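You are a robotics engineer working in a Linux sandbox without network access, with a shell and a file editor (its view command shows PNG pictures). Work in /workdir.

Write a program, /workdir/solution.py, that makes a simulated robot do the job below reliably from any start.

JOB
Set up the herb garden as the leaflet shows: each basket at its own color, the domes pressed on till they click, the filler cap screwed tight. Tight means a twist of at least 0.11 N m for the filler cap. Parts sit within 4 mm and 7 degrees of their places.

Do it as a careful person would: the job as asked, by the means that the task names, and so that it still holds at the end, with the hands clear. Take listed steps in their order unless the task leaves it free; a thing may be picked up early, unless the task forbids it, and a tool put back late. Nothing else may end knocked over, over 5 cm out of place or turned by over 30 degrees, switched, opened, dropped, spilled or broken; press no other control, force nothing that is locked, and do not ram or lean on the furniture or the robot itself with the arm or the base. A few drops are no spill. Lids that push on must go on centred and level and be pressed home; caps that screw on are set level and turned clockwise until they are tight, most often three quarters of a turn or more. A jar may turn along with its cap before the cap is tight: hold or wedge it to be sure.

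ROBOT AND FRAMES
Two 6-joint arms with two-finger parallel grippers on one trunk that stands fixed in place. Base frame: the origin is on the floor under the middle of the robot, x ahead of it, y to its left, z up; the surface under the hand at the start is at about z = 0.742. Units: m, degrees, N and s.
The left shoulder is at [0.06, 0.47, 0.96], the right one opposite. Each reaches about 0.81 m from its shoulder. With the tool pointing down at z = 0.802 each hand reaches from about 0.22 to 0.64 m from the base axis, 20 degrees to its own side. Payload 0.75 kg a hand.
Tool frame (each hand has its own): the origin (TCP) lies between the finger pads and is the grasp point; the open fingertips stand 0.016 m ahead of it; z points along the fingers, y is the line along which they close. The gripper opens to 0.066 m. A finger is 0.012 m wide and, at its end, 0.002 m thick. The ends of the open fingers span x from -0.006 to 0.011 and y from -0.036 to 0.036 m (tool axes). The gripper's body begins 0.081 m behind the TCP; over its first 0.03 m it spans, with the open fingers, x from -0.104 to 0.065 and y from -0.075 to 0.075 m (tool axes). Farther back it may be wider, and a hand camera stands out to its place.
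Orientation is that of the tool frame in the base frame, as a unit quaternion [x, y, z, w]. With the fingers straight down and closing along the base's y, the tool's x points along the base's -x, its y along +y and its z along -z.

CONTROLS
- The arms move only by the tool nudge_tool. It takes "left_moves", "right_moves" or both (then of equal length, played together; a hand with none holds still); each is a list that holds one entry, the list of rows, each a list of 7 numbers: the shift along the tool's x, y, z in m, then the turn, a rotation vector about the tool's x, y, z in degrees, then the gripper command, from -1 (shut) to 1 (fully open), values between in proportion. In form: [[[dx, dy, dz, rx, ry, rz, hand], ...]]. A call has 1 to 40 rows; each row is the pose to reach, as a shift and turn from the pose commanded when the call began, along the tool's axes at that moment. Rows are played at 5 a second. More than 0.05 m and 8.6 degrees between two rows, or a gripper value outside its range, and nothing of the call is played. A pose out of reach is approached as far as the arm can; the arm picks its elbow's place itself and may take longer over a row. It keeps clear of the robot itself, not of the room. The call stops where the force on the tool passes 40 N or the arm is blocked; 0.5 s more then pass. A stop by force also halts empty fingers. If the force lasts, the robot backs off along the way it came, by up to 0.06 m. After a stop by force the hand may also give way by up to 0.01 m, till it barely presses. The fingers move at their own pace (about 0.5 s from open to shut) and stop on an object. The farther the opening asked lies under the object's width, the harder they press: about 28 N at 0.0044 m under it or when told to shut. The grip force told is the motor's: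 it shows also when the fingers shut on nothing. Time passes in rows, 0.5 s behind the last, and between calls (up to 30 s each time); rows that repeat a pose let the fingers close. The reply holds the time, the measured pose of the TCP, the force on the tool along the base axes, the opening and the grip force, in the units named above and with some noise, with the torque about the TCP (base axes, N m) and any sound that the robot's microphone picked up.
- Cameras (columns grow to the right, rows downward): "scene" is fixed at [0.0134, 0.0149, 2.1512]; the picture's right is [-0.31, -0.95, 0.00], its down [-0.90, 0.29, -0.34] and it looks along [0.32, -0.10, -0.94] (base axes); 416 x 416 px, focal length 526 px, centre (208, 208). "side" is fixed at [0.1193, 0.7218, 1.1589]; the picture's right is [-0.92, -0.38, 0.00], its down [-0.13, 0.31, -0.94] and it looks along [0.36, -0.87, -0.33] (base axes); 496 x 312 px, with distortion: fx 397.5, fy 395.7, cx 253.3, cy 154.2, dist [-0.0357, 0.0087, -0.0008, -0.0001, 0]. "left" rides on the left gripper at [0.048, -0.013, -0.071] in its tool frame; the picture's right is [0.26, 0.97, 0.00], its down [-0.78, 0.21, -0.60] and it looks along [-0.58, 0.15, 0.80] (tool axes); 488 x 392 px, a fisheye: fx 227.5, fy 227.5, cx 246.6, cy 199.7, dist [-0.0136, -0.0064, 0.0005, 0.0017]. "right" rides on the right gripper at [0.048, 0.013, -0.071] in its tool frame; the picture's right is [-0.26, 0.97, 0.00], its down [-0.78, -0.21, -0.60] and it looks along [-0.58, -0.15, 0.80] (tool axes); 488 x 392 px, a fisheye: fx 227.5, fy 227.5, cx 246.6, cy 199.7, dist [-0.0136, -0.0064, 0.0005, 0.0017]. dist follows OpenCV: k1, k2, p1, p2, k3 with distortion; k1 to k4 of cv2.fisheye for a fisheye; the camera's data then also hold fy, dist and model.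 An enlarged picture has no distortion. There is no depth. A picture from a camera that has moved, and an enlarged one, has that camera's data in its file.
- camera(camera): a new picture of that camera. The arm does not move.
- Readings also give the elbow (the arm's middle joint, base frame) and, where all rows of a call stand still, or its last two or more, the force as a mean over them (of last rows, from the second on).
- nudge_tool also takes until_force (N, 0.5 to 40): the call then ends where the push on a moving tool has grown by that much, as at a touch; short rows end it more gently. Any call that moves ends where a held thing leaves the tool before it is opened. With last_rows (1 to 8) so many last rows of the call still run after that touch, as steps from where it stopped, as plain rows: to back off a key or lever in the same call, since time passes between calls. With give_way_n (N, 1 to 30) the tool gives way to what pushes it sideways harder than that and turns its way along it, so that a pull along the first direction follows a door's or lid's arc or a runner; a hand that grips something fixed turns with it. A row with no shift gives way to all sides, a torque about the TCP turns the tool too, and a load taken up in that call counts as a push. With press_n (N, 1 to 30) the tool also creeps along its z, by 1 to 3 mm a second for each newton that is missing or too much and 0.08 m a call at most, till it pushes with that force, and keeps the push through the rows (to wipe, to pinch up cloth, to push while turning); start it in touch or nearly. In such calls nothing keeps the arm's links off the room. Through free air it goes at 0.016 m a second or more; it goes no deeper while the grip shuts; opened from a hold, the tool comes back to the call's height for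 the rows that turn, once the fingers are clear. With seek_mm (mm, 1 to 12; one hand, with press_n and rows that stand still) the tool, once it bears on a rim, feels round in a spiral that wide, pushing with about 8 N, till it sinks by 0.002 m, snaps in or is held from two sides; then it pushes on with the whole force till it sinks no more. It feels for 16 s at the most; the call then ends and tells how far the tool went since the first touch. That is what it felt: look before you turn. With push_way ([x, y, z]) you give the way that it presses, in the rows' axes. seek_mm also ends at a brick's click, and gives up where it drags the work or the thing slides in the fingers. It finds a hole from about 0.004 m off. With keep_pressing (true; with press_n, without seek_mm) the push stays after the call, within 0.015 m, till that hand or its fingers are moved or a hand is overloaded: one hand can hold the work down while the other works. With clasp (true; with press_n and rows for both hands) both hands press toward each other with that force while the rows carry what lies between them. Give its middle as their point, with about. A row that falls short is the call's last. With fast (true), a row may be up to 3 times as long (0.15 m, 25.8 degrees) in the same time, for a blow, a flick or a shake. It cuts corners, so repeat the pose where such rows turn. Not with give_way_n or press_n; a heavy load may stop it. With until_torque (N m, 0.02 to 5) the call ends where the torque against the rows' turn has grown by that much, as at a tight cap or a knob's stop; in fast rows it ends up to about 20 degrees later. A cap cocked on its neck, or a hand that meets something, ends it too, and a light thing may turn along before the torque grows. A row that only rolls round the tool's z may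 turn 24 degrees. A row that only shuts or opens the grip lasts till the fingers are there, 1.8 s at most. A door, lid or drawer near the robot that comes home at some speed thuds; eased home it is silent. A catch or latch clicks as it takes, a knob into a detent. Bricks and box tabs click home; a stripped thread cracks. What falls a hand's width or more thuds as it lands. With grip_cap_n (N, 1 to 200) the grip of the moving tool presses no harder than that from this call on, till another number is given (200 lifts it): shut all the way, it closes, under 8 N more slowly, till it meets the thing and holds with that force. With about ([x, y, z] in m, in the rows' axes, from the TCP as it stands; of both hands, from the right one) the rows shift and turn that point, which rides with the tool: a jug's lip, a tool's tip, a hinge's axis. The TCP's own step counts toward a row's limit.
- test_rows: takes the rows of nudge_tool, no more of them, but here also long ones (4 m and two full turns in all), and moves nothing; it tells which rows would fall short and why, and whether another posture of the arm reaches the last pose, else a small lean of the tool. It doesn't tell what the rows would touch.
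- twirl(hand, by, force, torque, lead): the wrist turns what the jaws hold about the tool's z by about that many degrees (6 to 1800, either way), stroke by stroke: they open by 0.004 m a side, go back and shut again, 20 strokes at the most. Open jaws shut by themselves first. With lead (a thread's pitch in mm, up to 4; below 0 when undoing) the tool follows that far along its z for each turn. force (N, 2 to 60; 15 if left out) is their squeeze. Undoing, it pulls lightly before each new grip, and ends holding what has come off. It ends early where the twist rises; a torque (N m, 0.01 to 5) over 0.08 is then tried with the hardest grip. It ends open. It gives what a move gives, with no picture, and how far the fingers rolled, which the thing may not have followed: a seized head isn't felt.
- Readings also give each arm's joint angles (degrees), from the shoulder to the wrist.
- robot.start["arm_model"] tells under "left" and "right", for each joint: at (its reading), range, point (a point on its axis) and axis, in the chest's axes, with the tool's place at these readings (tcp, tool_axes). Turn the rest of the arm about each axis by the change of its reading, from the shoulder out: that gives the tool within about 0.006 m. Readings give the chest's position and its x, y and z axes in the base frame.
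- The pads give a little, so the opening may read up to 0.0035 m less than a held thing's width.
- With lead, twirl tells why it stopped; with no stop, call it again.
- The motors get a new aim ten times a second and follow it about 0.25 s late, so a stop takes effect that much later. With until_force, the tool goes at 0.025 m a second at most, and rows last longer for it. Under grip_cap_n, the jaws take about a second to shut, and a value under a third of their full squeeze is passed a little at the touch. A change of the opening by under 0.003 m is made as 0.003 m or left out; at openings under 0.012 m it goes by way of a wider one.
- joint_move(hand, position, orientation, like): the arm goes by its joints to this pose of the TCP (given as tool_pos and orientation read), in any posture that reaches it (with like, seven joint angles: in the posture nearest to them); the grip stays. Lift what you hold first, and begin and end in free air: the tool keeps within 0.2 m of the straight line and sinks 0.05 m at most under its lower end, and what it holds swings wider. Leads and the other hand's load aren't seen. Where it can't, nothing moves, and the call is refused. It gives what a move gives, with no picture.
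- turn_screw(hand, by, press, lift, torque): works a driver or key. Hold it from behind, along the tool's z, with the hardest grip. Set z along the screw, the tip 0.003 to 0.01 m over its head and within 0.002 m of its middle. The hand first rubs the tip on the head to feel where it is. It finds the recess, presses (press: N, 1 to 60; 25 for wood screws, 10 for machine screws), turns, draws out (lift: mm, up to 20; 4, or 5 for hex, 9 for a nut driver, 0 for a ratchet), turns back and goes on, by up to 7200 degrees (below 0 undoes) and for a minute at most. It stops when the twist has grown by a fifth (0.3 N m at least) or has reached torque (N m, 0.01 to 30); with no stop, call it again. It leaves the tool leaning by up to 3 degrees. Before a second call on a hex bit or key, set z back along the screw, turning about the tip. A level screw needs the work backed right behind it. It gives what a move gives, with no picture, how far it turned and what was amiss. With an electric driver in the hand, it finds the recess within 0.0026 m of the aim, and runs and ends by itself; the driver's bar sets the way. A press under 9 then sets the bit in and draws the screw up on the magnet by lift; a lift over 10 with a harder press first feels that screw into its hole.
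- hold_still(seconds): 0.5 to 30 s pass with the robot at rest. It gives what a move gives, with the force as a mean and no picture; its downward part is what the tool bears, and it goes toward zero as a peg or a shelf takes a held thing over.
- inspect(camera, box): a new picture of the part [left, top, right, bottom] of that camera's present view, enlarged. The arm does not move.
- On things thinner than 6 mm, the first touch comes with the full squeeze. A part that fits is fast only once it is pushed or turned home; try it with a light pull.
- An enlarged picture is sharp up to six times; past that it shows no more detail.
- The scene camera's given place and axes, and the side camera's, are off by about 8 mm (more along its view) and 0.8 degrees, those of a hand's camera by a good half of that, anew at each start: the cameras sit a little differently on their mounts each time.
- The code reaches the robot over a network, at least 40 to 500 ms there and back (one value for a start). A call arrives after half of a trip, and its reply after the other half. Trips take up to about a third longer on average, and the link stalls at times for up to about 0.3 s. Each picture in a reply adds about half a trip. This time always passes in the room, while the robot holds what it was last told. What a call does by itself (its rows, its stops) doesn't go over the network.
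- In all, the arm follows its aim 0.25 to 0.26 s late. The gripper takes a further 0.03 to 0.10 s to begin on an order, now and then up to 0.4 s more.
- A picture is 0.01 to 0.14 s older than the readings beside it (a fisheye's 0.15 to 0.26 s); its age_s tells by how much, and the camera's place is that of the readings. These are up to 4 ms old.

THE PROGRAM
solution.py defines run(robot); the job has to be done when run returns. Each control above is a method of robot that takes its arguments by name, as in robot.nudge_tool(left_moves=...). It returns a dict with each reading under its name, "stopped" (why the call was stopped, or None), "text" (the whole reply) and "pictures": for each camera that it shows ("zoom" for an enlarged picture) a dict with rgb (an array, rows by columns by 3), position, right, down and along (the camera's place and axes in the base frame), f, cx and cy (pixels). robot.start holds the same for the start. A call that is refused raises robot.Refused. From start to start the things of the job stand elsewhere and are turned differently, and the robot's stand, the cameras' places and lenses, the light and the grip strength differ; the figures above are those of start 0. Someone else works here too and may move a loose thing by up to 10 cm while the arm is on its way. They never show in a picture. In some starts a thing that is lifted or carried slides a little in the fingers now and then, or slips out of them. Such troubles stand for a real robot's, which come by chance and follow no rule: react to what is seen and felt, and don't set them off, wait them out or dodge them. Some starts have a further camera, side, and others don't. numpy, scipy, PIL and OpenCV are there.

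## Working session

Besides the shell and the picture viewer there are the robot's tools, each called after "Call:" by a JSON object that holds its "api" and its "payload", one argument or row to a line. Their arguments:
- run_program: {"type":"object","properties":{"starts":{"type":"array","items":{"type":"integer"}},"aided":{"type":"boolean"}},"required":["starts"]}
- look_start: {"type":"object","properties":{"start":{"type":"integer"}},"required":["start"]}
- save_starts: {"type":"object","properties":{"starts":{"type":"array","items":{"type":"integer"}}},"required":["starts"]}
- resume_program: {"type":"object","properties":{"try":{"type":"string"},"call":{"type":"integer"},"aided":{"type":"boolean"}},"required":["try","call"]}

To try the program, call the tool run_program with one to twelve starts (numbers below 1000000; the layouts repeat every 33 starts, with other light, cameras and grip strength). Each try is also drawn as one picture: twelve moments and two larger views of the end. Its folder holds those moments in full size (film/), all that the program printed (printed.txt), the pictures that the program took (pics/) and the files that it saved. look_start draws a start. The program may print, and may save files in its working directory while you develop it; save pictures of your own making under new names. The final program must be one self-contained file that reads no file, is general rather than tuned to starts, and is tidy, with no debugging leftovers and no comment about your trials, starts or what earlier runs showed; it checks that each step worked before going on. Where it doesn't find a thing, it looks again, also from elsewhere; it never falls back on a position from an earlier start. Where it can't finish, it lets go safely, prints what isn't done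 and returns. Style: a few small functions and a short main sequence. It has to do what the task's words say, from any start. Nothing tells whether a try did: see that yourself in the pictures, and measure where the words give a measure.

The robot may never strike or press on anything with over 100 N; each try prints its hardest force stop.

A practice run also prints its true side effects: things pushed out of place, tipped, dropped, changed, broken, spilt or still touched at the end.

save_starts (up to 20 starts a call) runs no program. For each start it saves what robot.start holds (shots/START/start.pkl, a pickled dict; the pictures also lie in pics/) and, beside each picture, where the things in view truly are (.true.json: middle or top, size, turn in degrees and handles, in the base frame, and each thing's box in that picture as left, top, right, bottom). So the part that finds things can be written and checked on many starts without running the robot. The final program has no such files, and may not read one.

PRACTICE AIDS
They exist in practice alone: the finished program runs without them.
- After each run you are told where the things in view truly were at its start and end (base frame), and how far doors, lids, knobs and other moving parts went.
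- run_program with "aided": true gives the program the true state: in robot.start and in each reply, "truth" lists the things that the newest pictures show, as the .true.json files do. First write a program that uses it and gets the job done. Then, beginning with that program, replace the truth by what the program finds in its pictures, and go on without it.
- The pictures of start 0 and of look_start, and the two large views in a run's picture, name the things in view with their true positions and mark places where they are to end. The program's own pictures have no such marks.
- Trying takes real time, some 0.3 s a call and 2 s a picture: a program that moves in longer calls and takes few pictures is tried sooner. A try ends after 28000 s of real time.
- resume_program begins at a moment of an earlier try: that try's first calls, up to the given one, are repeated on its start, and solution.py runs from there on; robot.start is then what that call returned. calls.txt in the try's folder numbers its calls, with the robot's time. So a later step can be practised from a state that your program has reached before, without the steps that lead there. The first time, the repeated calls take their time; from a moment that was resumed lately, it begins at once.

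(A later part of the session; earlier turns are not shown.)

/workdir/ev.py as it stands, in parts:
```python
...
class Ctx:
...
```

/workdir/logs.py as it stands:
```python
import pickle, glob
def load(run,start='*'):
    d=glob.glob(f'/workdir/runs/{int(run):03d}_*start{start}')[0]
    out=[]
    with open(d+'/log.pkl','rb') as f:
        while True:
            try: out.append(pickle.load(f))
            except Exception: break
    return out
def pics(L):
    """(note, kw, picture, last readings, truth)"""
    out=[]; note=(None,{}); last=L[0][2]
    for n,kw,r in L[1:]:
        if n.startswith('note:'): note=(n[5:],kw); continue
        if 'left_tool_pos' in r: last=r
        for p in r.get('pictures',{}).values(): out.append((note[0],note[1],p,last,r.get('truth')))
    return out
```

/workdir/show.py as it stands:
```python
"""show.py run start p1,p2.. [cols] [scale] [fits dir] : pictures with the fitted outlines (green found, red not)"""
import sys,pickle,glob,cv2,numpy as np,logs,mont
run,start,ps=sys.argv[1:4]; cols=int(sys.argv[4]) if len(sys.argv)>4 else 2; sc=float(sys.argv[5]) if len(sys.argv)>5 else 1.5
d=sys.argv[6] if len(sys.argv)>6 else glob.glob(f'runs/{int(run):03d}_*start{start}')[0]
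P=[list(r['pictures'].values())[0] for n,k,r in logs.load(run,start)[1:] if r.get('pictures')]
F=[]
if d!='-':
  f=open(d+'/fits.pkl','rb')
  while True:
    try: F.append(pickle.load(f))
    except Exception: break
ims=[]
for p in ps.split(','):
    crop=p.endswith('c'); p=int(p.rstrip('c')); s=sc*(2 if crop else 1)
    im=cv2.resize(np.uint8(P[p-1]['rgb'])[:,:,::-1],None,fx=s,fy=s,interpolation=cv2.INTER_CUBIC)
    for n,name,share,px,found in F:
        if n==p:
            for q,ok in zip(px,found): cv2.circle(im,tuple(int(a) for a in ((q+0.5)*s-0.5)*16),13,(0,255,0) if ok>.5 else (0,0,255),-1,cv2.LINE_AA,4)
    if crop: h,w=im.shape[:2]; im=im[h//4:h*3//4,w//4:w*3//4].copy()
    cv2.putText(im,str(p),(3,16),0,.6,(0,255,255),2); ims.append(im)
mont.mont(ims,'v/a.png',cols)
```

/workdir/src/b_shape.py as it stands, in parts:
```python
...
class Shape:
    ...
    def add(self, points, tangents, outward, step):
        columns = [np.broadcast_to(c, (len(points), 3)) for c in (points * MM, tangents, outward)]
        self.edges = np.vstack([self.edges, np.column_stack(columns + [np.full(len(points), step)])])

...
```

```bash
cd /workdir && cat src/m_handle.py src/n_finish.py src/y_main.py src/dev.py
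```

```text
# ---------------------------------------------------------------- taking and placing

class Seat:
    """Where a part belongs: a place on a holder. The part is let go so far above it, in mm, and maybe fastened."""

    def __init__(self, holder, place, above=0, fasten=None):
        self.holder, self.local, self.above, self.fasten = holder, pose(np.array(place) * MM), above * MM, fasten

    @property
    def T(self):
        return self.holder.T @ self.local

    def holds(self, part):
        T = max(inv(self.T) @ part.T @ part.kind.alike, key=np.trace)
        gap = apply(T, part.kind.middle) - part.kind.middle
        angle = np.linalg.norm(rotvec(T)[:2 if part.kind.round else 3])
        return (part.parent is self.holder and np.hypot(*gap[:2]) < 3.5 * MM and angle < 6 * DEG
                and gap[2] < 2.5 * MM + min(self.above, 2 * MM))


def misfit(part, T):
    """How far the part's feet are beside and above their places at the pose T."""
    gaps = apply(part.T, part.kind.feet) - apply(T, part.kind.feet)
    return np.hypot(*gaps.T[:2]).max(), gaps[:, 2].max()


def reach_for(bench, arm, part, hold, width):
    """Brings the open fingers to both sides of a part."""
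    def miss():
        return np.abs(apply(inv(arm.tool.T) @ part.T @ hold, TIP) - TIP).max()
    call_up(bench, arm)
    arm.opening = min(width + 3 * SPARE, OPEN)
    travel(bench, arm, arm.above(part.T @ hold, 0.05))
    if not look(bench, arm, part):
        part.missed.append(part.T)
        raise Trouble('it is not where it was')
    arm.opening = min(width + SPARE, OPEN)
    arm.line(raised(part.T @ hold, 0.025))
    for allowed in (1.8, 1.8, 2.5, 3.5):
        arm.line(part.T @ hold, push=0)
        if not look(bench, arm, part) or miss() > 11 * MM:
            break
        if miss() < allowed * MM:
            return
    raise Trouble('it is not between the fingers')


def take(bench, arm, part, grip, hold):
    part.slide(1.5, 1)
    part.tried.append(grip)
    reach_for(bench, arm, part, hold, grip.width)
    arm.grip(0, part.kind.squeeze)
    if abs(arm.width - grip.width) > 7 * MM:
        raise Trouble('the fingers did not close on it')
    arm.load, arm.hold = part, grip
    part.attach(arm.tool, 1.5, 3)
    if overhang(part):
        arm.line(pose((overhang(part), 0, 4 * MM)) @ arm.tool.T, push=0)
    arm.rise(0.04)
    watch(bench, arm)


def watch(bench, arm):
    """Looks at the garden and at the part in the hand, which may have slid; returns what is seen."""
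    if not arm.holding:
        raise Trouble('it slipped out of the hand')
    arm.load.loosen(arm.load.jolt() / 50)
    bench.tank.slide(0.3, 0.1)
    seen, helper = look(bench, arm, arm.load, *garden(bench)), bench.other(arm)
    if helper.gaze:
        seen += seen_in(bench, helper.camera.zoom(*helper.gaze), garden(bench) + [arm.load])
    return set(seen)


def can_hold(bench, arm, poses):
    """Whether the hand can have its load at these poses, however that has turned in the fingers."""
    part, tools = arm.load, poses @ inv(arm.load.local)
    turn = min(np.linalg.norm(rotvec(T)) for T in part.local @ part.kind.alike @ arm.hold.T)
    return (turn < 35 * DEG and within_limits(arm.aim(tools)).all()
            and bench.hand_room(tools, arm.width, bench.things(part)).min() > -6 * MM)


def lower(bench, arm, poses, push=None):
    """Takes the held part through these poses and tells how far it ends from the last one."""
    if not can_hold(bench, arm, poses):
        raise Trouble('it has shifted too far in the fingers')
    arm.line(*poses @ inv(arm.load.local), push=push)
    if arm.load not in watch(bench, arm) and arm.load not in watch(bench, arm):
        raise Trouble('it does not show in the hand')
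    return misfit(arm.load, poses[-1])


def bring(bench, arm, seat):
    """Carries the part over its seat, turned the way that suits the arm best."""
    part = arm.load
    costs = options(bench, part, seat.T, part.kind.depth + 0.01, [arm.hold])[1][bench.arms.index(arm), 0]
    nominal = inv(part.kind.alike[costs.argmin()] @ arm.hold.T)
    part.attach(arm.tool, 1, 1.5, arm.tool.T @ max(part.local @ part.kind.alike, key=lambda T: (T * nominal).sum()))
    travel(bench, arm, arm.above(seat.T @ inv(part.local), part.kind.depth + 0.025))
    if not watch(bench, arm) > {part} or part.kind.play < MM:
        call_helper(bench, arm, seat)
        if not watch(bench, arm) > {part}:
            raise Trouble('it or its place does not show')


def call_helper(bench, arm, seat):
    kind, helper = arm.load.kind, bench.other(arm)
    if not helper.gaze:
        look_on(bench, helper, apply(seat.T, kind.feet.mean(0) + (kind.depth + 0.01) * Z), 0.1)


def swoop(kind, way):
    """Poses from the seat by which a part comes in, leaning, along a way: its low edge catches and guides it."""
    foot, tilt = kind.feet.mean(0), cross(Z, way * kind.lean)
    marks = ((-2, 4 + 3 * tilt.any(), 1), (-2, 1.5, 1), (1.5, -0.5, 1), (1.5, -3, 0.5), (0, -6, 0))
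    return np.array([pose(foot + along * MM * way * tilt.any() + max(kind.depth + height * MM, -MM) * Z, share * tilt)
                     @ pose(-foot) for along, height, share in marks])


def enter(bench, arm, seat):
    """Lines the part up just over its seat and tries whether it goes in: from each side, in the end also round about."""
    kind = arm.load.kind
    out = unit(apply(inv(seat.T), arm.foot[:3, 3]) * (-1, -1, 0))
    swoops = [swoop(kind, apply(T, out if kind.round else np.sign(out))) for T in turns(4)]
    swoops = [poses for poses in swoops if can_hold(bench, arm, seat.T @ poses)] + [swoop(kind, 0 * X)]
    for k, poses in zip(range(14), cycle(swoops)):
        poses = pose(0.2 * kind.play * max(k - 4, 0) * rot(2.4 * k * Z) @ X) @ poses
        for _ in range(3):
            if lower(bench, arm, seat.T @ poses[:1])[0] < kind.play:
                break
        if lower(bench, arm, seat.T @ poses[1:], 0)[1] < 2.7 * MM:
            return
        arm.rise(7 * MM)
        call_helper(bench, arm, seat)
    raise Trouble('it does not go in')


def sink(bench, arm, seat):
    """Lowers the part home, pushing harder where it sticks."""
    for push in (0, 1, 2, 3, 5, 8, 12, None):
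        above = misfit(arm.load, seat.T)[1]
        if above < seat.above + 2 * MM:
            return
        if push is None:
            raise Trouble('it does not go down')
        lower(bench, arm, raised(seat.T, max(above - 25 * arm.load.kind.play, seat.above))[None], push)


def release(bench, arm, holder, fall=0):
    """Lets go, draws the hand back and tells whether the part is seen where it was put."""
    part, arm.load = arm.load, None
    part.attach(holder, (1.5, 1.5, 3), 3, raised(part.T, -fall))
    arm.grip(arm.width + SPARE)
    arm.rise(0.04)
    return part in look(bench, arm, *garden(bench), part)


def set_down(bench, arm, T):
    """Puts the held part on the table at the pose T."""
    part = arm.load
    tools, costs = options(bench, part, T, 0.03, arm.holds())
    tool = tools[cheapest(costs[bench.arms.index(arm)])]
    travel(bench, arm, arm.above(tool, 0.03))
    watch(bench, arm)
    arm.line(raised(tool, apply(T, part.kind.middle)[2] - apply(tool @ part.local, part.kind.middle)[2] - MM), push=0)
    release(bench, arm, bench.table)


def move(bench, part, seat):
    """Brings a part to its seat, or first to another place on the table where one grip will not do."""
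    arm, grip, hold, stopover = plan(bench, part, seat.T)
    take(bench, arm, part, grip, hold)
    if stopover is not None:
        return set_down(bench, arm, stopover)
    bring(bench, arm, seat)
    enter(bench, arm, seat)
    sink(bench, arm, seat)
    if not (release(bench, arm, seat.holder, seat.above) and seat.holds(part)):
        raise Trouble('it does not show in its place')


def hemmed_in(bench, part):
    """Whether a part will be much harder to reach once the garden before it has grown."""
    grown = [(Shape(box(-150, 150, -55, 55, 0, 100)), bench.tank.T)]
    now, later = (options(bench, part, part.T, 0.03, obstacles=things)[1].min() for things in ([], grown))
    return later > max(now + 3, 12)


def fetch(bench, part):
    """Moves a part to a free place on the table."""
    tools, costs = options(bench, part, part.T, 0.03)
    a, g, k = cheapest(costs)
    take(bench, bench.arms[a], part, part.kind.grips[g], inv(part.T) @ tools[g, k])
    set_down(bench, bench.arms[a], free_place(bench, bench.arms[a]))
    return True


def free_hands(bench):
    """Puts down what the hands still hold and lifts them clear."""
    for arm in bench.arms:
        if arm.load and not arm.holding:
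            arm.load.lose()
            arm.load = None
        if not arm.load and arm.opening == 0:
            arm.grip(arm.width + SPARE)
        if not parked(arm):
            arm.rise(0.03 + (arm.load.kind.depth if arm.load else 0))
            arm.reset()
        if arm.load:
            set_down(bench, arm, free_place(bench, arm))


def find_again(bench, part, seat=None):
    """Looks for a part in its seat and on the table."""
    if seat and part.parent is seat.holder and shows(bench, part):
        return
    part.lose()
    find_garden(bench)
    bench.find(bench.overview(), [part])
    if seat and not part.located:
        part.attach(seat.holder, (1.5, 1.5, 3), 3, seat.T)
        if not shows(bench, part):
            part.lose()
    sweep(bench, [part])


# ---------------------------------------------------------------- screwing and pressing

PITCH, TIGHT, JOINT_DRAG = 3 * MM, 0.11, 0.075
PRODS = grips((0, 0, 33), 0, tilts=range(-30, 51, 10))


def best_stroke(bench, cap):
    """The arm and the holds on the cap, in clockwise order, of the longest easy stroke."""
    tools, costs = options(bench, cap, cap.T, 0.02)
    best = (0, None, None)
    for a, g, first in np.ndindex(costs.shape):
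        order = (first - np.arange(15)) % len(ROUND)
        smooth = np.abs(np.diff(bench.arms[a].aim(tools[g, order]), axis=0)).max(1) < 35 * DEG
        count = np.cumprod((costs[a, g, order] < costs.min() + 5) & np.r_[True, smooth]).sum()
        count -= 1 - count % 2
        if count > 1:
            merit = (count - 1) / (3 + costs[a, g, order[:count]].mean())
            best = max(best, (merit, bench.arms[a], inv(cap.T) @ tools[g, order[:count]]), key=itemgetter(0))
    if not best[0]:
        raise Trouble('no arm can turn it')
    return best[1:]


def stroke(arm, cap, holds, squeeze):
    """Grips the cap, turns it piece by piece while bearing down, and goes back with open fingers. The stroke ends
    where two pieces running meet the twist of a tight cap; returns for each piece whether it did."""
    arm.grip(0, squeeze)
    firm = []
    for k in range(2, len(holds), 2):
        arm.follow(arm.aim(raised(cap.T @ holds[k - 1:k + 1], -k * PITCH / len(ROUND))), 0.7, push=4)
        firm.append(arm.torque > JOINT_DRAG - TIGHT * arm.tool.T[2, 2])
        if sum(firm[-2:]) == 2:
            break
    arm.grip(arm.width + 2 * SPARE)
    arm.follow(arm.aim(cap.T @ holds[k::-1]), 1, push=0)
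    return firm


def screw(bench, cap, seat):
    """Turns the cap, stroke by stroke, till it is down on the deck and withstands the twist."""
    arm, holds = best_stroke(bench, cap)
    reach_for(bench, arm, cap, holds[0], cap.kind.grips[0].width)
    firm = []
    while len(firm) < 2 * len(ROUND):
        firm += stroke(arm, cap, holds, cap.kind.squeeze if len(firm) < 1.2 * len(ROUND) else 28)
        bench.tank.slide(1.5, 0.7)
        cap.loosen(spread((0.3, 0.3, 1), 0.5))
        if cap not in look(bench, arm, *garden(bench)) or not seat.holds(cap):
            raise Trouble('it does not show on the neck')
        if sum(firm[-2:]) == 2 and cap.local[2, 3] < (DECK_TOP + 2) * MM:
            return arm.rise(0.04)
        arm.line(cap.T @ holds[0], push=0)
    raise Trouble('it does not get tight')


def press(bench, dome, seat):
    """Presses on the dome's top with the shut fingers, harder and harder till it clicks."""
    if bench.link.clicks:
        return
    tools, costs = options(bench, dome, seat.T, 0.02, PRODS)
    a, g, k = cheapest(costs)
    arm, hold = bench.arms[a], inv(dome.T) @ tools[g, k]
    tips = apply(hold, gripper_dots(0))
    hold[:3, 3] += 32 * MM * Z - tips[tips[:, 2] < tips[:, 2].min() + 0.5 * MM].mean(0)
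    dome.tried.append(PRODS[g])
    call_up(bench, arm)
    travel(bench, arm, arm.above(dome.T @ hold, 0.02))
    if dome not in look(bench, arm, *garden(bench)):
        raise Trouble('it does not show on the basket')
    arm.opening, push = 3 * MM, 6
    arm.line(raised(dome.T @ hold, 5 * MM))
    arm.line(dome.T @ hold, push=3)
    arm.line(pose((seat.T - dome.T)[:3, 3]) @ dome.T @ hold, push=push)
    while not bench.link.clicks and arm.push < 31 and push < 50:
        push += min(9, 34 - arm.push)
        arm.line(arm.tool.T, push=push)
    arm.rise(0.02)
    arm.opening = OPEN
    arm.rise(0.02)
    dome.loosen(spread((0.5, 0.5, 2), 2))
    look(bench, arm, *garden(bench))
    if not bench.link.clicks:
        raise Trouble('it did not click')


# ---------------------------------------------------------------- the job

def left_to_right(parts):
    return sorted(parts, key=lambda part: -part.T[1, 3])


def steps(bench):
    """Each part with its seat, in the leaflet's order."""
    yield bench.pump, Seat(bench.tank, (*CRADLE, FLOOR))
    on_tank = bench.deck, Seat(bench.tank, (0, 0, RIM - LIP))
    yield on_tank
    yield bench.cap, Seat(bench.deck, (*NECK, NECK_TOP - 3), fasten=screw)
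    yield on_tank  # the screwing may have shifted it
    for colour, hole in zip(label_colours(bench), HOLES):
        yield bench.baskets[colour], Seat(bench.deck, (*hole, DECK_TOP - FLANGE))
    baskets = left_to_right(bench.baskets.values())
    for sponge, basket in zip(left_to_right(bench.sponges), baskets):
        yield sponge, Seat(basket, (0, 0, 3), above=9)
    for dome, basket in zip(left_to_right(bench.domes), baskets):
        yield dome, Seat(basket, (0, 0, 39), above=2, fasten=press)
    yield bench.post, Seat(bench.tank, (*SOCKET, SOCKET_FLOOR + 80))
    yield bench.lamp, Seat(bench.post, (0, -LAMP_SOCKET[1], 80 - LAMP.depth / MM))


def install(bench, part, seat):
    if not seat.holds(part):
        move(bench, part, seat)
    if seat.holds(part) and seat.fasten:
        seat.fasten(bench, part, seat)
        return True
    return seat.holds(part)


def attempt(work, bench, part, *seat):
    """Repeats a piece of work till it is done. After a trouble it frees the hands and finds the part again."""
    bench.link.clicks, troubled = 0, False
    for _ in range(9):
        try:
            if troubled:
                free_hands(bench)
                find_again(bench, part, *seat)
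                troubled = False
            if work(bench, part, *seat):
                return
        except Trouble as trouble:
            print(f'{part.name}: {trouble}')
            troubled = True
    raise Trouble(f'the {part.name} could not be fitted')


def withdraw(bench):
    for _ in range(3):
        try:
            free_hands(bench)
            return call_up(bench, None)
        except Trouble as trouble:
            print(f'withdrawing: {trouble}')


def run(robot):
    bench = Bench(robot)
    done = {bench.leaflet, bench.tank}
    try:
        look_around(bench)
        for part in bench.known(*done, bench.pump, bench.deck):
            if hemmed_in(bench, part):
                attempt(fetch, bench, part)
        for part, seat in steps(bench):
            done.discard(part)
            attempt(install, bench, part, seat)
            done.add(part)
    except Trouble as trouble:
        print(f'Stopped, as {trouble}. Not done:', ', '.join(part.name for part in bench.parts if part not in done))
    withdraw(bench)


import pickle as _pickle, time as _time
np.set_printoptions(precision=2, suppress=True, linewidth=220)
_LOG = open('dev.txt', 'w', buffering=1); _NOW = {'t': 0, 'n': 0, 'p': 0}
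def log(*a): print('%4d %4.0f p%d' % (_NOW['n'], _NOW['t'], _NOW['p']), *a, file=_LOG)
class Recorder:
    """dev only: logs every call and reply"""
    def __init__(self, robot):
        self._r = robot; self.start = robot.start; self.Refused = robot.Refused
        self._f = open('log.pkl', 'wb')
        _pickle.dump(('start', {}, robot.start), self._f)
    def __getattr__(self, name):
        def call(**kw):
            r = getattr(self._r, name)(**kw)
            _NOW['n'] += 1; _NOW['t'] = r.get('t', _NOW['t']); _NOW['p'] += bool(r.get('pictures')); _NOW['r'] = r
            if r.get('truth'): _NOW['truth'] = r['truth']
            _pickle.dump((name, kw, r), self._f); self._f.flush()
            if not r.get('pictures'):
                for l in r['text'].split('\n'):
                    if l and not l.startswith(('t:', 'left_', 'right_', 'chest', 'left joints', 'right joints')): log('   TEXT', l)
            return r
        return call
_U6 = np.array([MM] * 3 + [DEG] * 3); _FITS = open('fits.pkl', 'wb')
def _wrap(owner, name, after):
    f = owner[name] if isinstance(owner, dict) else getattr(owner, name)
    def g(*a, **k):
        r = f(*a, **k); after(r, *a, **k); return r
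    owner.__setitem__(name, g) if isinstance(owner, dict) else setattr(owner, name, g)
_accept = Bench.accept
def _acc(bench, r, *a):
    name = getattr(r.frame, 'name', '-')
    if r.count:
        log('   fit', r.view.camera.name, name, '%.2f' % r.share, r.count, 'm %.2f' % r.merit, (twist(inv(r.frame.T) @ r.view.T @ r.T) / _U6).round(1))
        _pickle.dump((r.view.number, name, r.share, r.pixels, r.found), _FITS); _FITS.flush()
    return _accept(bench, r, *a)
Bench.accept = _acc
_wrap(View, '__init__', lambda r, v, *a: setattr(v, 'number', _NOW['p']))
_wrap(Arm, 'line', lambda r, arm, *T, **k: log('   line', arm.name, 'miss', (arm.tool.T - T[-1])[:3, 3] / MM, rotvec(arm.tool.T @ inv(T[-1])) / DEG, 'F', _NOW['r'][arm.name + '_wrist_force'], 'w %.1f' % (arm.width / MM), k.get('push')))
_wrap(globals(), 'travel', lambda r, b, arm, T: log('   travel', arm.name, T[:3, 3], 'miss', (arm.tool.T - T)[:3, 3] / MM, 'q', (arm.joints.read / DEG).round()))
_wrap(globals(), 'plan', lambda r, b, part, goal: log('PLAN', part.name, part.T[:2, 3], r[0].name, 'tilt %.0f' % (np.arctan2(-(part.T @ r[2])[2, 0], -(part.T @ r[2])[2, 2]) / DEG), 'width', r[1].width, 'stop', None if r[3] is None else r[3][:2, 3]))
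_wrap(globals(), 'bring', lambda r, b, arm, seat: _NOW.update(seat=seat))
_wrap(globals(), 'lower', lambda r, b, arm, P, *a: log(' LOWER %.0f' % ((apply(P[-1], arm.load.kind.feet) - apply(_NOW['seat'].T, arm.load.kind.feet))[:, 2].mean() / MM), 'beside %.1f above %.1f' % (r[0] / MM, misfit(arm.load, _NOW['seat'].T)[1] / MM), (twist(inv(_NOW['seat'].T) @ arm.load.T) / _U6).round(1), a))
_wrap(globals(), 'install', lambda r, b, part, seat: r and log('PLACED', part.name, (twist(inv(seat.T) @ part.T) / _U6).round(1)))
_wrap(Trouble, '__init__', lambda r, t, *a: log('TROUBLE', *a))
_wrap(Arm, 'follow', lambda r, arm, *a, **k: k.get('push') == 4 and log('   twist %.2f F' % arm.torque, _NOW['r'][arm.name + '_wrist_force'], 'z %.1f w %.1f' % (arm.tool.T[2, 3] / MM, arm.width / MM)))
_wrap(globals(), 'stroke', lambda r, arm, cap, *a: log(' STROKE', np.int32(r), (twist(cap.local) / _U6).round(1)))
_wrap(globals(), 'label_colours', lambda r, b: log('LABELS', r))
_wrap(globals(), 'find_again', lambda r, b, part, *a: log('FOUND', part.name, getattr(part.parent, 'name', 'table'), part.middle, part.T[2, :3]))
_wrap(Arm, 'grip', lambda r, arm, *a: log('   grip', a, 'w %.1f' % (arm.width / MM), _NOW['r'][arm.name + '_grasp_force']))
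def _state(r, b, *a):
    for arm in b.arms: log('ARM', arm.name, arm.joints.zero / DEG, np.sqrt(np.diag(b.belief.cov)[arm.joints.slot]) / DEG, twist(inv(arm.foot) @ arm.shoulder.T) / _U6)
    log('table', twist(b.table.T) / _U6, 'missing', [p.name for p in b.parts if not p.parent])
    _pickle.dump([(p.name, p.T if p.parent else None) for p in b.parts], open('found.pkl', 'wb'))
_wrap(globals(), 'look_around', _state)
_OBS = open('obs.pkl', 'wb'); _ob = Bench.observe
def _observe(b, view, part):
    d = dict(p=view.number, part=b.parts.index(part), name=part.name, cam=view.camera.name, held=any(a.load is part for a in b.arms), doubt=b.doubt(view, part), jolt=part.jolt(), guess=inv(view.T) @ part.T,
             width=([round(a.width / MM) for a in b.arms if a.camera is view.camera] + [66])[0], local=view.camera.local.copy())
    ok = _ob(b, view, part); d.update(ok=ok, poses=[np.float32(inv(view.T) @ p.T) if p.located else None for p in b.parts], camT=view.T); _pickle.dump(d, _OBS); _OBS.flush(); return ok
Bench.observe = _observe
import copy as _copy
_STATES = open('states.pkl', 'wb')
def _save(b):
    F = b.belief.frames; plain = lambda o: {k: _copy.deepcopy(v) for k, v in vars(o).items() if isinstance(v, (np.ndarray, float, int))}
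    _pickle.dump((_NOW['n'], dict(frames=[(F.index(f.parent) if f.parent else None, plain(f)) for f in F], cov=b.belief.cov,
                 arms=[plain(a) for a in b.arms], top=np.packbits(b.top), clutter=np.packbits(b.clutter))), _STATES); _STATES.flush()
def _load(robot, folder, call):
    start = robot.start; robot.start = _pickle.load(open(folder + '/log.pkl', 'rb'))[2]
    b = Bench(robot); F = b.belief.frames; f = open(folder + '/states.pkl', 'rb'); n = -1
    while n != call: n, s = _pickle.load(f)
    for fr, (p, d) in zip(F, s['frames']): vars(fr).update(d); fr.parent = None if p is None else F[p]
    for a, d in zip(b.arms, s['arms']): vars(a).update({k: v for k, v in d.items() if k == 'command' or np.shape(v) == np.shape(getattr(a, k, None))})
    b.belief.cov = s['cov']; b.top = np.unpackbits(s['top']).reshape(b.top.shape)
    b.clutter = np.unpackbits(s.get('clutter', 0 * s['top'])).reshape(b.top.shape) > 0
    return b
_attempt0 = attempt
def attempt(work, bench, *a):
    _save(bench); log('STEP', a[0].name); return _attempt0(work, bench, *a)
_run = run
def run(robot):
    t = _time.process_time()
    try: _run(Recorder(robot))
    finally: log('END cpu %.0f' % (_time.process_time() - t))
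```

```bash
cd /workdir && cat seg.sh; cat shw.py; cat ev.py; ls runs | tail -12; ./seg.sh 020 48 290 345 | grep -v "fit .* \(sponge\|dome\|basket\|cap\)" | head -80
```

```text
#!/bin/sh
# seg.sh run start from to [grep pattern]
awk -v a=$3 -v b=$4 '$1>=a && $1<=b' runs/$(printf %03d $1)_*start$2/dev.txt | grep -E "${5:-.}" | sed 's/  */ /g; s/ () {}//; s/\[ /[/g; s/ \]/]/g' | cut -d' ' -f2,4- | cut -c1-125
"""shw.py cols scale run:start:p[c],p.. ... : like show.py over several tries"""
import sys,subprocess,cv2,mont,os
cols,sc=int(sys.argv[1]),sys.argv[2]; ims=[]
import pickle,glob,numpy as np,logs
for a in sys.argv[3:]:
    run,start,ps=a.split(':'); d=glob.glob(f'runs/{int(run):03d}_*start{start}')[0]
    P=[list(r['pictures'].values())[0] for n,k,r in logs.load(run,start)[1:] if r.get('pictures')]
    F=[]; f=open(d+'/fits.pkl','rb')
    while True:
        try: F.append(pickle.load(f))
        except Exception: break
    for p in ps.split(','):
        crop='c' in p; raw='r' in p; p=int(p.rstrip('cr')); s=float(sc)*(2 if crop else 1)
        im=cv2.resize(np.uint8(P[p-1]['rgb'])[:,:,::-1],None,fx=s,fy=s,interpolation=cv2.INTER_CUBIC)
        for n,name,share,px,found in F:
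            if n==p and not raw:
                for q,ok in zip(px,found): cv2.circle(im,tuple(int(a) for a in ((q+0.5)*s-0.5)*16),13,(0,255,0) if ok>.5 else (0,0,255),-1,cv2.LINE_AA,4)
        if crop: h,w=im.shape[:2]; u=int(float(os.environ.get('UP',0.1))*h); im=im[h//4-u:h*3//4-u,w//4:w*3//4].copy()
        cv2.putText(im,f'{start}:{p}',(3,16),0,.6,(0,255,255),2); ims.append(im)
    del P
mont.mont(ims,'v/a.png',cols)
"""offline access to dumped observations"""
from mock import *
import logs
class Ctx:
    def __init__(s,run,start):
        L=logs.load(run,start); s.P=[list(r['pictures'].values())[0] for n,k,r in L[1:] if r.get('pictures')]
        R=type('R',(),{})(); R.start=L[0][2]; s.b=Bench(R); s.O=[]
        f=open(glob.glob(f'/workdir/runs/{run:03d}_*start{start}/obs.pkl')[0],'rb')
        while True:
            try: s.O.append(pickle.load(f))
            except Exception: break
    def set(s,d):
        b=s.b; cam=type('C',(),{})(); cam.T=d['camT']; cam.local=d['local']; cam.fingers=finger_shape(d['width']); cam.name=d['cam']
        for p,T in zip(b.parts,d['poses']):
            p.parent=None if T is None else b.table
            if T is not None: p.local=inv(b.table.T)@cam.T@T
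        return View(s.P[d['p']-1],cam),b.parts[d['part']]
018_start42
018_start43
018_start45
019_start45
020_start46
020_start47
020_start48
020_start49
020_start50
020_start51
020_start52
020_start53awk: fatal: cannot open file `runs/016_*start48/dev.txt' for reading: No such file or directory
```

```bash
cd /workdir && grep -n "STEP lamp" runs/020_start48/dev.txt; awk '/STEP lamp/{f=1} f' runs/020_start48/dev.txt | grep -v "fit .* \(sponge\|dome\|basket\|cap\)" | sed 's/  */ /g' | cut -c1-150 | head -70; python3 shw.py 3 1.3 20:48:303,304,305,323,324,340
```

```text
2174: 729 1347 p293 STEP lamp
 729 1347 p293 STEP lamp
 729 1347 p293 PLAN lamp [ 0.63 -0.2 ] right tilt 20 width 0.03 stop [0.34 0.07]
 730 1358 p293 travel left [0.21 0.58 1.08] miss [ 1.1 -0.13 -0.76] q [ 34. -33. 117. 4. 96. 3.]
 731 1363 p293 travel right [ 0.63 -0.2 0.81] miss [ 0.83 -0.6 3.22] q [26. 54. 54. -6. 53. 25.]
 732 1363 p294 fit right lamp 0.70 221 m 1.98 [-0.6 1.2 0.3 0. -0. 0.6]
 733 1366 p294 line right miss [-0.79 1.44 -0.3 ] [-0.16 0.08 0.2 ] F [-10.1, -4.3, 2.7] w 39.9 None
 734 1367 p294 line right miss [ 0.55 2.54 -1.88] [ 0.18 -0.58 0.14] F [4.4, 1.2, 0.9] w 39.9 0
 735 1367 p295 fit right lamp 0.65 211 m 1.92 [-0. -0.2 0.3 0. -0. -0. ]
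 736 1370 p295 line right miss [-2.06 1.18 -1.56] [ 0.04 -0.01 0.14] F [13.3, 6.0, -4.8] w 39.9 0
 737 1370 p296 fit right lamp 0.62 222 m 1.83 [-0.1 -0.6 0.1 0. -0.1 0.1]
 738 1372 p296 line right miss [-0.4 1.8 -1.23] [ 0.21 -0.32 0.02] F [-7.3, -3.5, 2.6] w 39.9 0
 739 1372 p297 fit right lamp 0.64 215 m 1.84 [ 0.2 -0.5 -0.1 0. -0.1 0.1]
 740 1374 p297 grip (0, 28) w 30.3 26.5
 742 1377 p298 fit right lamp 0.61 200 m 1.73 [-1.3 -0.4 -0.2 -0.3 -0. 0.1]
 743 1382 p298 travel right [0.34 0.08 0.79] miss [-0.04 0.45 1.51] q [65. 52. 63. -8. 45. 27.]
 744 1382 p299 fit right lamp 0.66 205 m 1.88 [-0.9 -0.1 -0.6 3.4 0.2 -0.4]
 744 1382 p299 fit right tank 0.69 16 m 0.73 [ 0. 0. -0. 0. -0. 0.]
 744 1382 p299 fit right deck 0.73 52 m 1.11 [-0.9 -0.4 2.6 3.4 -0. 0.7]
 745 1385 p299 line right miss [1.02 2.02 3.69] [ 0.08 -0.2 -0. ] F [-3.8, -9.5, 5.9] w 30.3 0
 746 1386 p299 grip (0.0403,) w 40.1 0.1
 748 1388 p300 fit right tank 0.86 17 m 0.84 [-0. 0.6 0.3 -0.1 -0.1 0.1]
 748 1388 p300 fit right deck 0.66 77 m 1.34 [ 0.3 0. 0.2 -0.1 0.1 0.1]
 748 1388 p300 fit right lamp 0.72 226 m 1.93 [-1.3 0.5 -0.9 -1.5 -0.1 0.7]
 748 1388 p300 PLAN lamp [0.34 0.08] left tilt -22 width 0.03 stop None
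 749 1397 p300 travel right [ 0.21 -0.58 1.08] miss [ 1.65 0.7 -0.64] q [-37. -32. 116. 3. 96. -1.]
 750 1404 p300 travel left [0.33 0.07 0.8 ] miss [0.73 0.02 0.92] q [-65. 42. 79. 26. 67. 62.]
 751 1404 p301 fit left lamp 0.74 123 m 1.50 [ 0.2 -3. -0.1 -0.2 -0. 0. ]
 752 1407 p301 line left miss [ 0.99 -0.36 -0.32] [ 0.12 -0.22 0.04] F [-3.4, 8.2, 2.9] w 39.9 None
 753 1409 p301 line left miss [0.72 0.88 4.97] [ 0.33 -0.36 0.07] F [-3.9, 7.6, 15.3] w 39.8 0
 754 1409 p302 fit left lamp 0.69 102 m 1.33 [ 0.3 -0.4 -1.2 -0.3 -0. 0.1]
 755 1411 p302 line left miss [ 1.66 -0.31 5.81] [ 0.36 -0.44 -0.49] F [-1.2, -1.5, 16.2] w 39.8 0
 756 1411 p303 fit left lamp 0.69 90 m 1.31 [ 0.8 -0.4 -0.4 -0.1 0.1 -0.3]
 757 1413 p303 line left miss [ 1.81 -0.36 6.07] [ 0.28 -0.5 -0.43] F [-2.5, 1.4, 17.8] w 39.8 0
 758 1413 p304 fit left lamp 0.61 90 m 1.27 [ 1. -0.4 -0.1 -0.1 0.1 -0.3]
 759 1415 p304 line left miss [ 1.85 -0.12 6.27] [ 0.24 -0.47 -0.36] F [-0.3, -0.8, 13.8] w 39.9 0
 760 1415 p305 fit left lamp 0.70 102 m 1.37 [ 1.3 -0.4 0. 0. -0. -0.3]
 760 1415 p305 TROUBLE it is not between the fingers
 763 1426 p305 travel left [0.21 0.58 1.08] miss [ 0.54 -0.3 1.06] q [ 35. -33. 116. 4. 96. 3.]
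 765 1426 p307 fit scene tank 0.98 83 m 1.57 [-0.2 -0.2 0. -0.1 0. -0.2]
 765 1426 p307 fit scene deck 0.94 217 m 1.94 [-0.8 0.8 -0.4 -0.2 0.1 0.3]
 774 1426 p316 fit scene lamp 0.72 274 m 1.47 [ 0.2 -1.2 0.1 -0. -0. -0.3]
 774 1426 p316 FOUND lamp table [0.34 0.07 0.75] [0. 0. 1.]
 774 1426 p316 PLAN lamp [0.34 0.07] left tilt 10 width 0.046 stop None
 775 1439 p316 travel left [0.29 0.07 0.81] miss [-0.64 -0.39 0.52] q [-63. 29. 100. 8. 41. -18.]
 776 1439 p317 fit left lamp 0.72 185 m 1.82 [-0. 0.2 0.2 0. -0. -0.1]
 777 1441 p317 line left miss [ 1.44 0.88 -0.04] [0.19 0.06 0.03] F [0.7, -2.3, 2.5] w 55.9 None
 778 1443 p317 line left miss [-0.98 2.24 -1.11] [0.16 0.21 0.18] F [-1.4, 1.7, 3.6] w 55.9 0
 779 1443 p318 fit left lamp 0.67 155 m 1.73 [-0.1 0. 0.3 -0. -0.1 -0. ]
 780 1445 p318 line left miss [ 0.15 -0.85 0.02] [-0.25 0.02 -0.19] F [-1.1, 1.5, -3.8] w 55.9 0
 781 1445 p319 fit left lamp 0.70 157 m 1.75 [-0.1 0.1 0.1 0. -0. -0.1]
 782 1448 p319 grip (0, 28) w 49.5 26.2
 784 1450 p320 fit left lamp 0.73 158 m 1.77 [0.3 2.1 1.1 0.5 0. 0.5]
 784 1450 p320 fit left tank 0.84 21 m 0.76 [-0. 0.1 -0.1 0.1 0.1 -0.1]
 784 1450 p320 fit left deck 0.59 110 m 1.19 [ 0.2 -0.1 0.2 0. 0. -0. ]
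 785 1454 p320 travel left [0.45 0.09 0.97] miss [ 1.5 -0.07 0.47] q [-43. 34. 58. -2. 79. 39.]
 786 1454 p321 fit left lamp 0.53 158 m 1.55 [ 0.6 0.2 -0.1 -1.4 -1.1 -0.3]
 786 1454 p321 fit left deck 0.00 38 m -7.51 [-0. -0. -0. -0. 0. 0.]
 786 1454 p321 fit left post 0.81 33 m 0.86 [ 0.7 -1. -0. 0.1 0. 0.4]
 787 1461 p321 travel right [ 0.56 -0.23 1.04] miss [-0.08 -0.66 -1.13] q [ 7. 35. 62. 63. 83. -93.]
 789 1461 p323 fit left lamp 0.55 158 m 1.56 [ 0.6 0.1 0. -1.4 -1.1 -0.3]
 789 1461 p323 fit left deck 0.15 49 m -0.81 [-0.1 -0.7 0.2 -0.1 -0. -0.3]
 789 1461 p323 fit left post 0.83 33 m 0.89 [ 0. -0.1 -0.1 0. 0. 0.2]
 790 1461 p324 fit right deck 0.89 40 m 1.35 [ 0.3 0.5 -0.8 -0.3 -0.1 -0.2]
 790 1461 p324 fit right post 1.00 79 m 1.81 [-1.2 -2. 1.3 -0.4 0.2 0.9]
 790 1461 p324 fit right lamp 0.56 224 m 1.56 [-0.4 -2. -0.7 -0.4 -0.1 0.5]
 790 1461 p324 TROUBLE it or its place does not show
 793 1471 p324 travel left [ 0.3 -0.06 0.78] miss [-3.32 -0.15 1.58] q [-68. 51. 62. 2. 55. 4.]
 794 1471 p325 fit left lamp 0.55 159 m 1.52 [ 1.1 -0.3 0.2 -2.1 -1.7 -0.6]
 794 1471 p325 fit left tank 0.29 10 m -0.14 [-0. -0.4 -0.4 0. 0. -0.1]
 795 1471 p326 fit right deck 0.89 43 m 1.40 [ 0. 0.3 -0.2 -0.2 -0.1 -0. ]
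```

View /workdir/v/a.png

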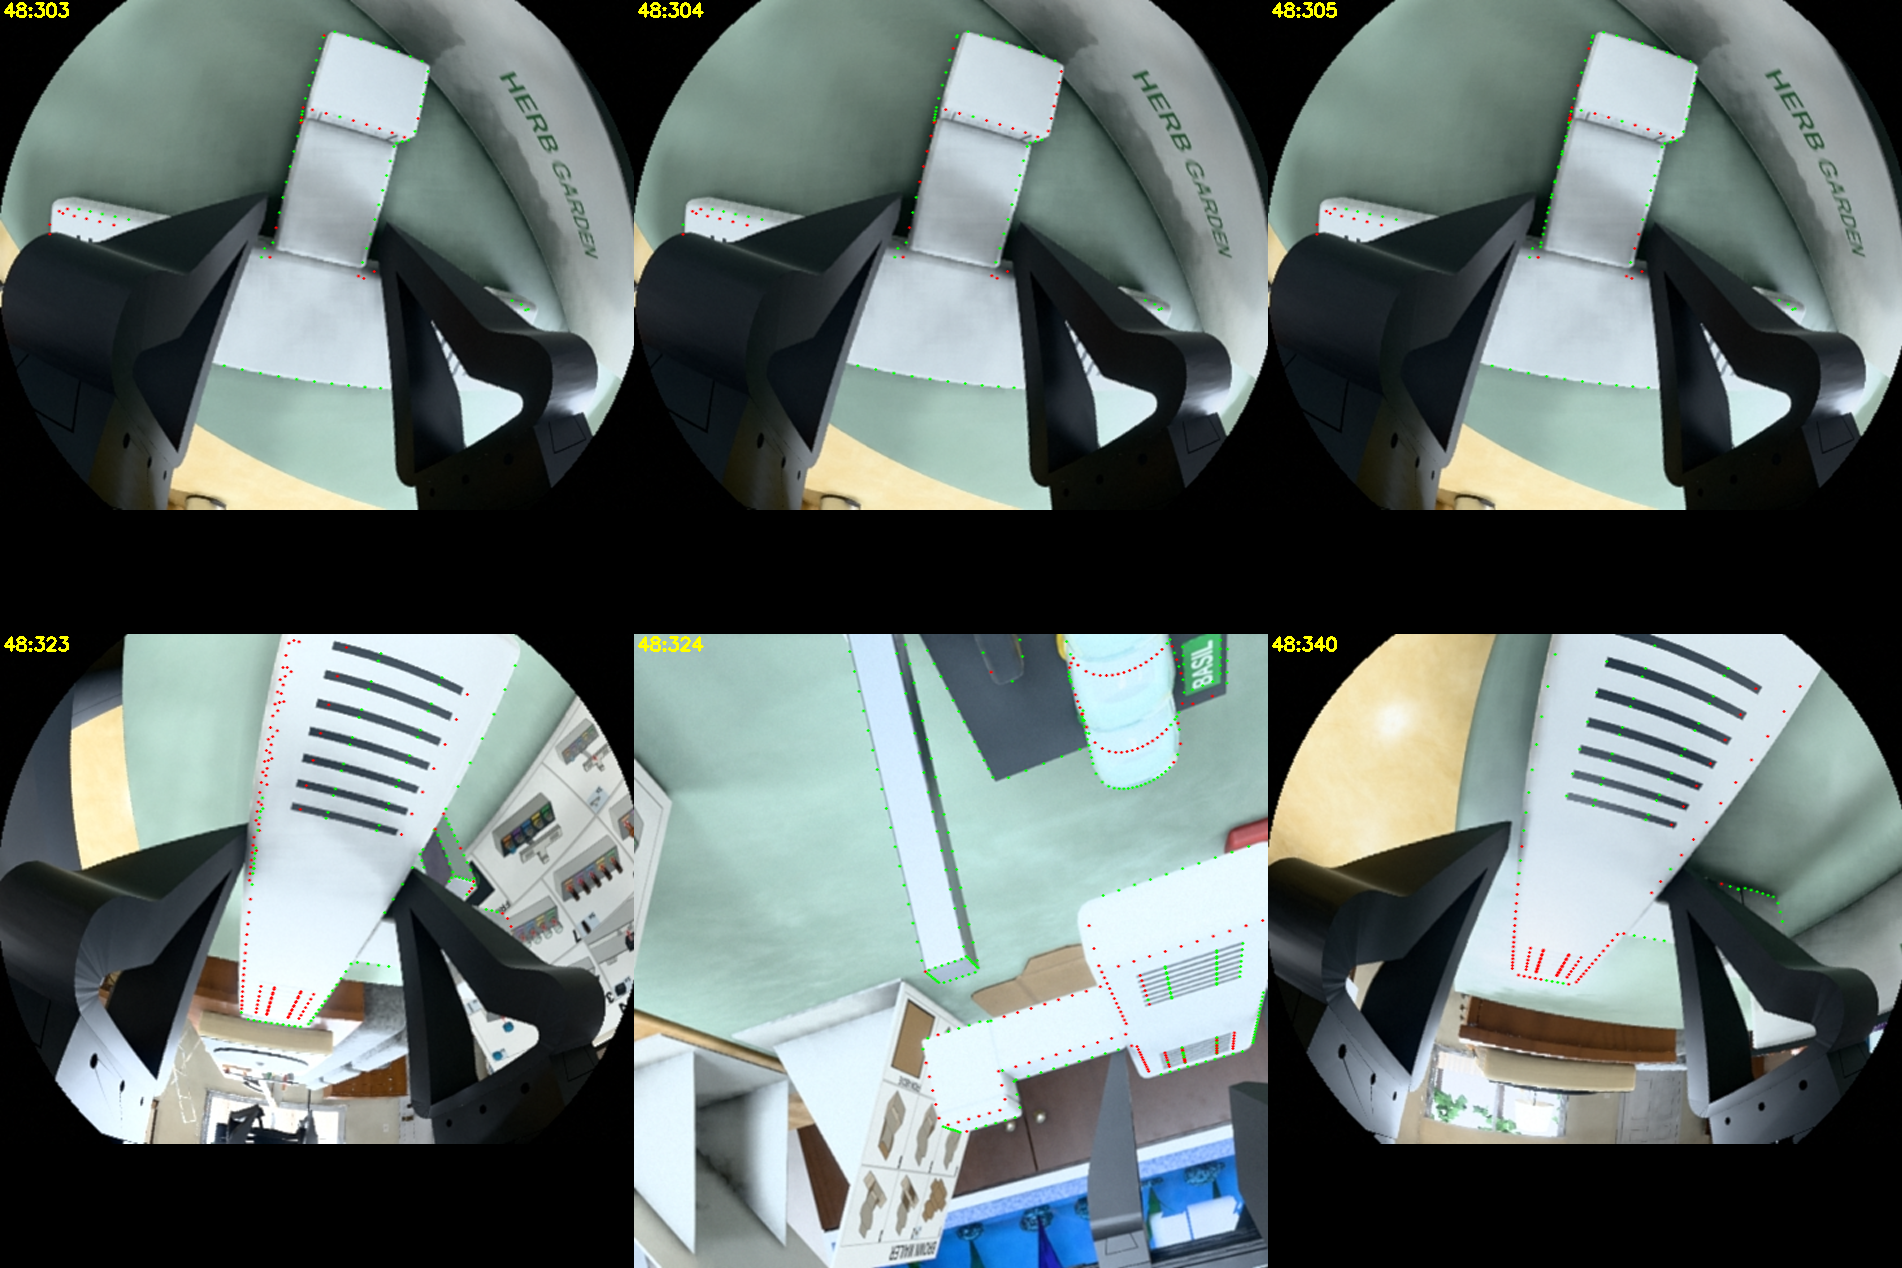

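```bash
cd /workdir && cat geo2.py | head -90; python3 - <<'E'
import json,glob
S={}
for f in sorted(glob.glob('shots/*/pics/*scene*.true.json'))[:40]:
    d=json.load(open(f))
    for t in (d if isinstance(d,list) else d.get('things',d)):
        S.setdefault(t['name'],set()).add(tuple(t.get('size',())))
for k,v in S.items(): print(k,list(v)[:4])
E
```

```text
from geo import *
import copy, os
D=pickle.load(open('geo0.pkl','rb'))
for d in D:
    V=[]
    for n,x in d['V']: v=View.__new__(View); v.__dict__=x; V.append((n,v))
    d['V']=V
OB={d['st']:list(d['objs']) for d in D}; OB0=copy.deepcopy(OB)
exec(open('geo_init.py').read())
gi={}; n=0
for k,g in G.items():
    for p in g: gi[k,p]=n; n+=1
for d in D: d['i']=n; n+=6
oi={}
for st in OB: oi[st]=n; n+=len(OB[st])*6
for it,reach in enumerate([3,2,2,2,1.5,1.5,1.2,1,0.8,0.6,0.6,0.5]):
    S={k:build(k,g) for k,g in G.items()}; dS={(k,p):build(k,{**G[k],p:G[k][p]+0.01}) for k,p in gi}
    H=np.zeros((n,n)); b=np.zeros(n); allr=[]
    for d in D:
        objs=OB[d['st']]
        for nm,v in d['V']:
            for i,(k,T) in enumerate(objs):
                E,px,nr,ok=visible(v,d['T'],objs,i,S)
                if ok.sum()<5: continue
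                A=inv(d['T'])@T; eye=inv(A)[:3,3]; sc=v.f[0]/A[2,3]*MM
                px,nr,P=px[ok],nr[ok],E[ok,:3]
                off,stg=v.steps(px,nr,E[ok,9],reach*sc+1); w=np.minimum(stg,0.1)*np.exp(-0.5*(off/(reach*sc*0.6+.5))**2); j=w.argmax(1); ar=np.arange(len(j))
                r=off[ar,j]; w=(stg[ar,j]>0.012)/(1+(r/(0.3*reach*sc+.2))**2)**2; allr+=list(r[w>0.1])
                cols=[];idx=[]
                for m in range(6):
                    e=np.zeros(6); e[m]=1e-6; U=pose(e[:3],e[3:])
                    cols+=[((v.project(apply(inv(U)@A,P))-px)*nr).sum(1)/1e-6,((v.project(apply(A@U,P))-px)*nr).sum(1)/1e-6]; idx+=[d['i']+m,oi[d['st']]+6*i+m]
                if it>=2:
                  for p in G[k]:
                    cols.append(((v.project(apply(A,dS[k,p].seen_from(eye)[ok,:3]))-px)*nr).sum(1)/0.01); idx.append(gi[k,p])
                J=np.array(cols).T; H[np.ix_(idx,idx)]+=J.T@(J*w[:,None]); b[idx]+=J.T@(w*r)
    for (k,p),i in gi.items(): H[i,i]+=1e6 if (k,p) in FIX else 1
    for d in D:
        s=slice(d['i'],d['i']+6); W=1/np.array([.01]*3+[.015]*3)**2; e=inv(d['T'])@d['T0']; H[s,s]+=np.diag(W); b[s]+=W*np.r_[e[:3,3],rotvec(e)]
    for st in OB:
        for i in range(len(OB[st])):
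            s=slice(oi[st]+6*i,oi[st]+6*i+6); W=1/np.array([.0003,.0003,.00002,1e-5,1e-5,.005] if OB[st][i][0]!='lamp' else [.0003,.0003,.0003,.03,1e-5,.005])**2; W[:2]*=1e-3 if i>15 else 1; e=inv(OB[st][i][1])@OB0[st][i][1]; H[s,s]+=np.diag(W); b[s]+=W*np.r_[e[:3,3],rotvec(e)]
    x=np.linalg.solve(H,b)
    for (k,p),i in gi.items(): G[k][p]+=x[i]
    for d in D: d['T']=d['T']@pose(x[d['i']:][:3],x[d['i']:][3:6])
    for st in OB: OB[st]=[(k,T@pose(x[oi[st]+6*i:][:3],x[oi[st]+6*i:][3:6])) for i,(k,T) in enumerate(OB[st])]
print(len(allr),np.std(allr))
for k,g in G.items(): print(k,' '.join(f'{p}={v:.1f}' for p,v in g.items()))
for d in D: e=inv(d['T0'])@d['T']; print(d['st'],d['cam'],e[:3,3]/MM,rotvec(e)/DEG)
for st in OB: e=inv(OB0[st][14][1])@OB[st][14][1]; print('lamp',e[:3,3]/MM,rotvec(e)/DEG)
pickle.dump((G,OB,{(d['st'],d['cam']):d['T'] for d in D}),open('geo1.pkl','wb'))
S={k:build(k,g) for k,g in G.items()}
ims=[]
for di,names in SHOW:
    d=D[di]
    for nm,v in d['V']:
        if any(a in nm for a in names):
            ims.append(draw(v,[((lambda a:a[1][a[3]])(visible(v,d['T'],OB[d['st']],i,S)),(0,0,255)) for i in range(len(OB[d['st']]))],1.3))
mont.mont(ims,'v/a.png',3)
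herb garden tank [(0.3, 0.135, 0.066)]
garden pump [(0.04, 0.03, 0.046)]
herb garden deck [(0.3, 0.11, 0.031)]
green pod basket [(0.042, 0.04, 0.05)]
peat sponge [(0.024, 0.024, 0.056)]
yellow pod basket [(0.042, 0.04, 0.05)]
blue pod basket [(0.042, 0.04, 0.05)]
purple pod basket [(0.042, 0.04, 0.05)]
orange pod basket [(0.042, 0.04, 0.05)]
lamp post [(0.022, 0.016, 0.16)]
grow lamp [(0.22, 0.117, 0.031)]
filler cap [(0.033, 0.033, 0.017)]
```

```bash
cd /workdir && cat > t.py <<'E'
from ev import *
for st in (46,47,48,50,51,53):
    c=Ctx(20,st)
    print(st,[ (d['p'],d['cam'][0]+('h' if d['held'] else '')) for d in c.O if d['name']=='lamp'][:60])
    del c
E
python3 t.py | cut -c1-900; python3 shw.py 3 1.3 20:48:294r,300r,301r,317r,324r 20:48:13r
```

```text
46 [(16, 'r'), (17, 'r'), (19, 'r'), (243, 'r'), (244, 'r'), (245, 'rh'), (246, 'rh'), (248, 'rh'), (249, 'lh'), (250, 'rh'), (251, 'lh'), (252, 'rh'), (253, 'lh'), (254, 'rh'), (255, 'lh'), (256, 'rh'), (257, 'lh'), (258, 'rh'), (259, 'lh'), (260, 'rh'), (261, 'lh'), (262, 'r')]
47 [(17, 'r'), (19, 'r'), (278, 'r'), (279, 'r'), (280, 'rh'), (281, 'rh'), (283, 'rh'), (284, 'lh'), (285, 'rh'), (286, 'lh'), (287, 'rh'), (288, 'lh'), (289, 'rh'), (290, 'lh'), (291, 'rh'), (292, 'lh'), (293, 'rh'), (294, 'lh'), (295, 'rh'), (296, 'lh'), (297, 'r')]
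48 [(17, 'r'), (19, 'r'), (294, 'r'), (295, 'r'), (296, 'r'), (297, 'r'), (298, 'rh'), (299, 'rh'), (300, 'r'), (301, 'l'), (302, 'l'), (303, 'l'), (304, 'l'), (305, 'l'), (317, 'l'), (318, 'l'), (319, 'l'), (320, 'lh'), (321, 'lh'), (323, 'lh'), (324, 'rh'), (325, 'lh'), (326, 'rh'), (327, 'l'), (339, 'l'), (340, 'l'), (352, 'l'), (353, 'l'), (365, 'l'), (366, 'l'), (378, 'l'), (379, 'l'), (391, 'l'), (392, 'l'), (404, 'l'), (405, 'l')]
50 [(16, 'r'), (18, 'r'), (406, 'r'), (407, 'r'), (408, 'rh'), (409, 'rh'), (411, 'rh'), (412, 'lh'), (413, 'rh'), (414, 'lh'), (415, 'rh'), (416, 'lh'), (417, 'rh'), (418, 'lh'), (419, 'rh'), (420, 'lh'), (421, 'rh'), (422, 'lh'), (423, 'rh'), (424, 'lh'), (425, 'r')]
51 [(16, 'r'), (18, 'r'), (345, 'r'), (346, 'r'), (347, 'rh'), (348, 'rh'), (349, 'r'), (350, 'r'), (351, 'r'), (352, 'r'), (353, 'r'), (354, 'r'), (365, 'r'), (366, 'r'), (367, 'r'), (368, 'r'), (369, 'r'), (380, 'r'), (381, 'r'), (382, 'r'), (383, 'r'), (384, 'r'), (395, 'r'), (396, 'r'), (397, 'rh'), (398, 'rh'), (400, 'rh'), (401, 'lh'), (402, 'rh'), (403, 'lh'), (404, 'rh'), (405, 'lh'), (406, 'rh'), (407, 'lh'), (408, 'rh'), (409, 'lh'), (410, 'rh'), (411, 'lh'), (412, 'rh'), (413, 'lh'), (414, 'r'), (415, 'r'), (416, 'r'), (417, 'r')]
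53 [(16, 'r'), (18, 'r'), (361, 'r'), (362, 'r'), (363, 'rh'), (364, 'rh'), (366, 'rh'), (367, 'lh'), (368, 'rh'), (369, 'lh'), (370, 'rh'), (371, 'lh'), (372, 'rh'), (373, 'lh'), (374, 'rh'), (375, 'lh'), (376, 'rh'), (377, 'lh'), (378, 'rh'), (379, 'lh'), (380, 'r')]
```

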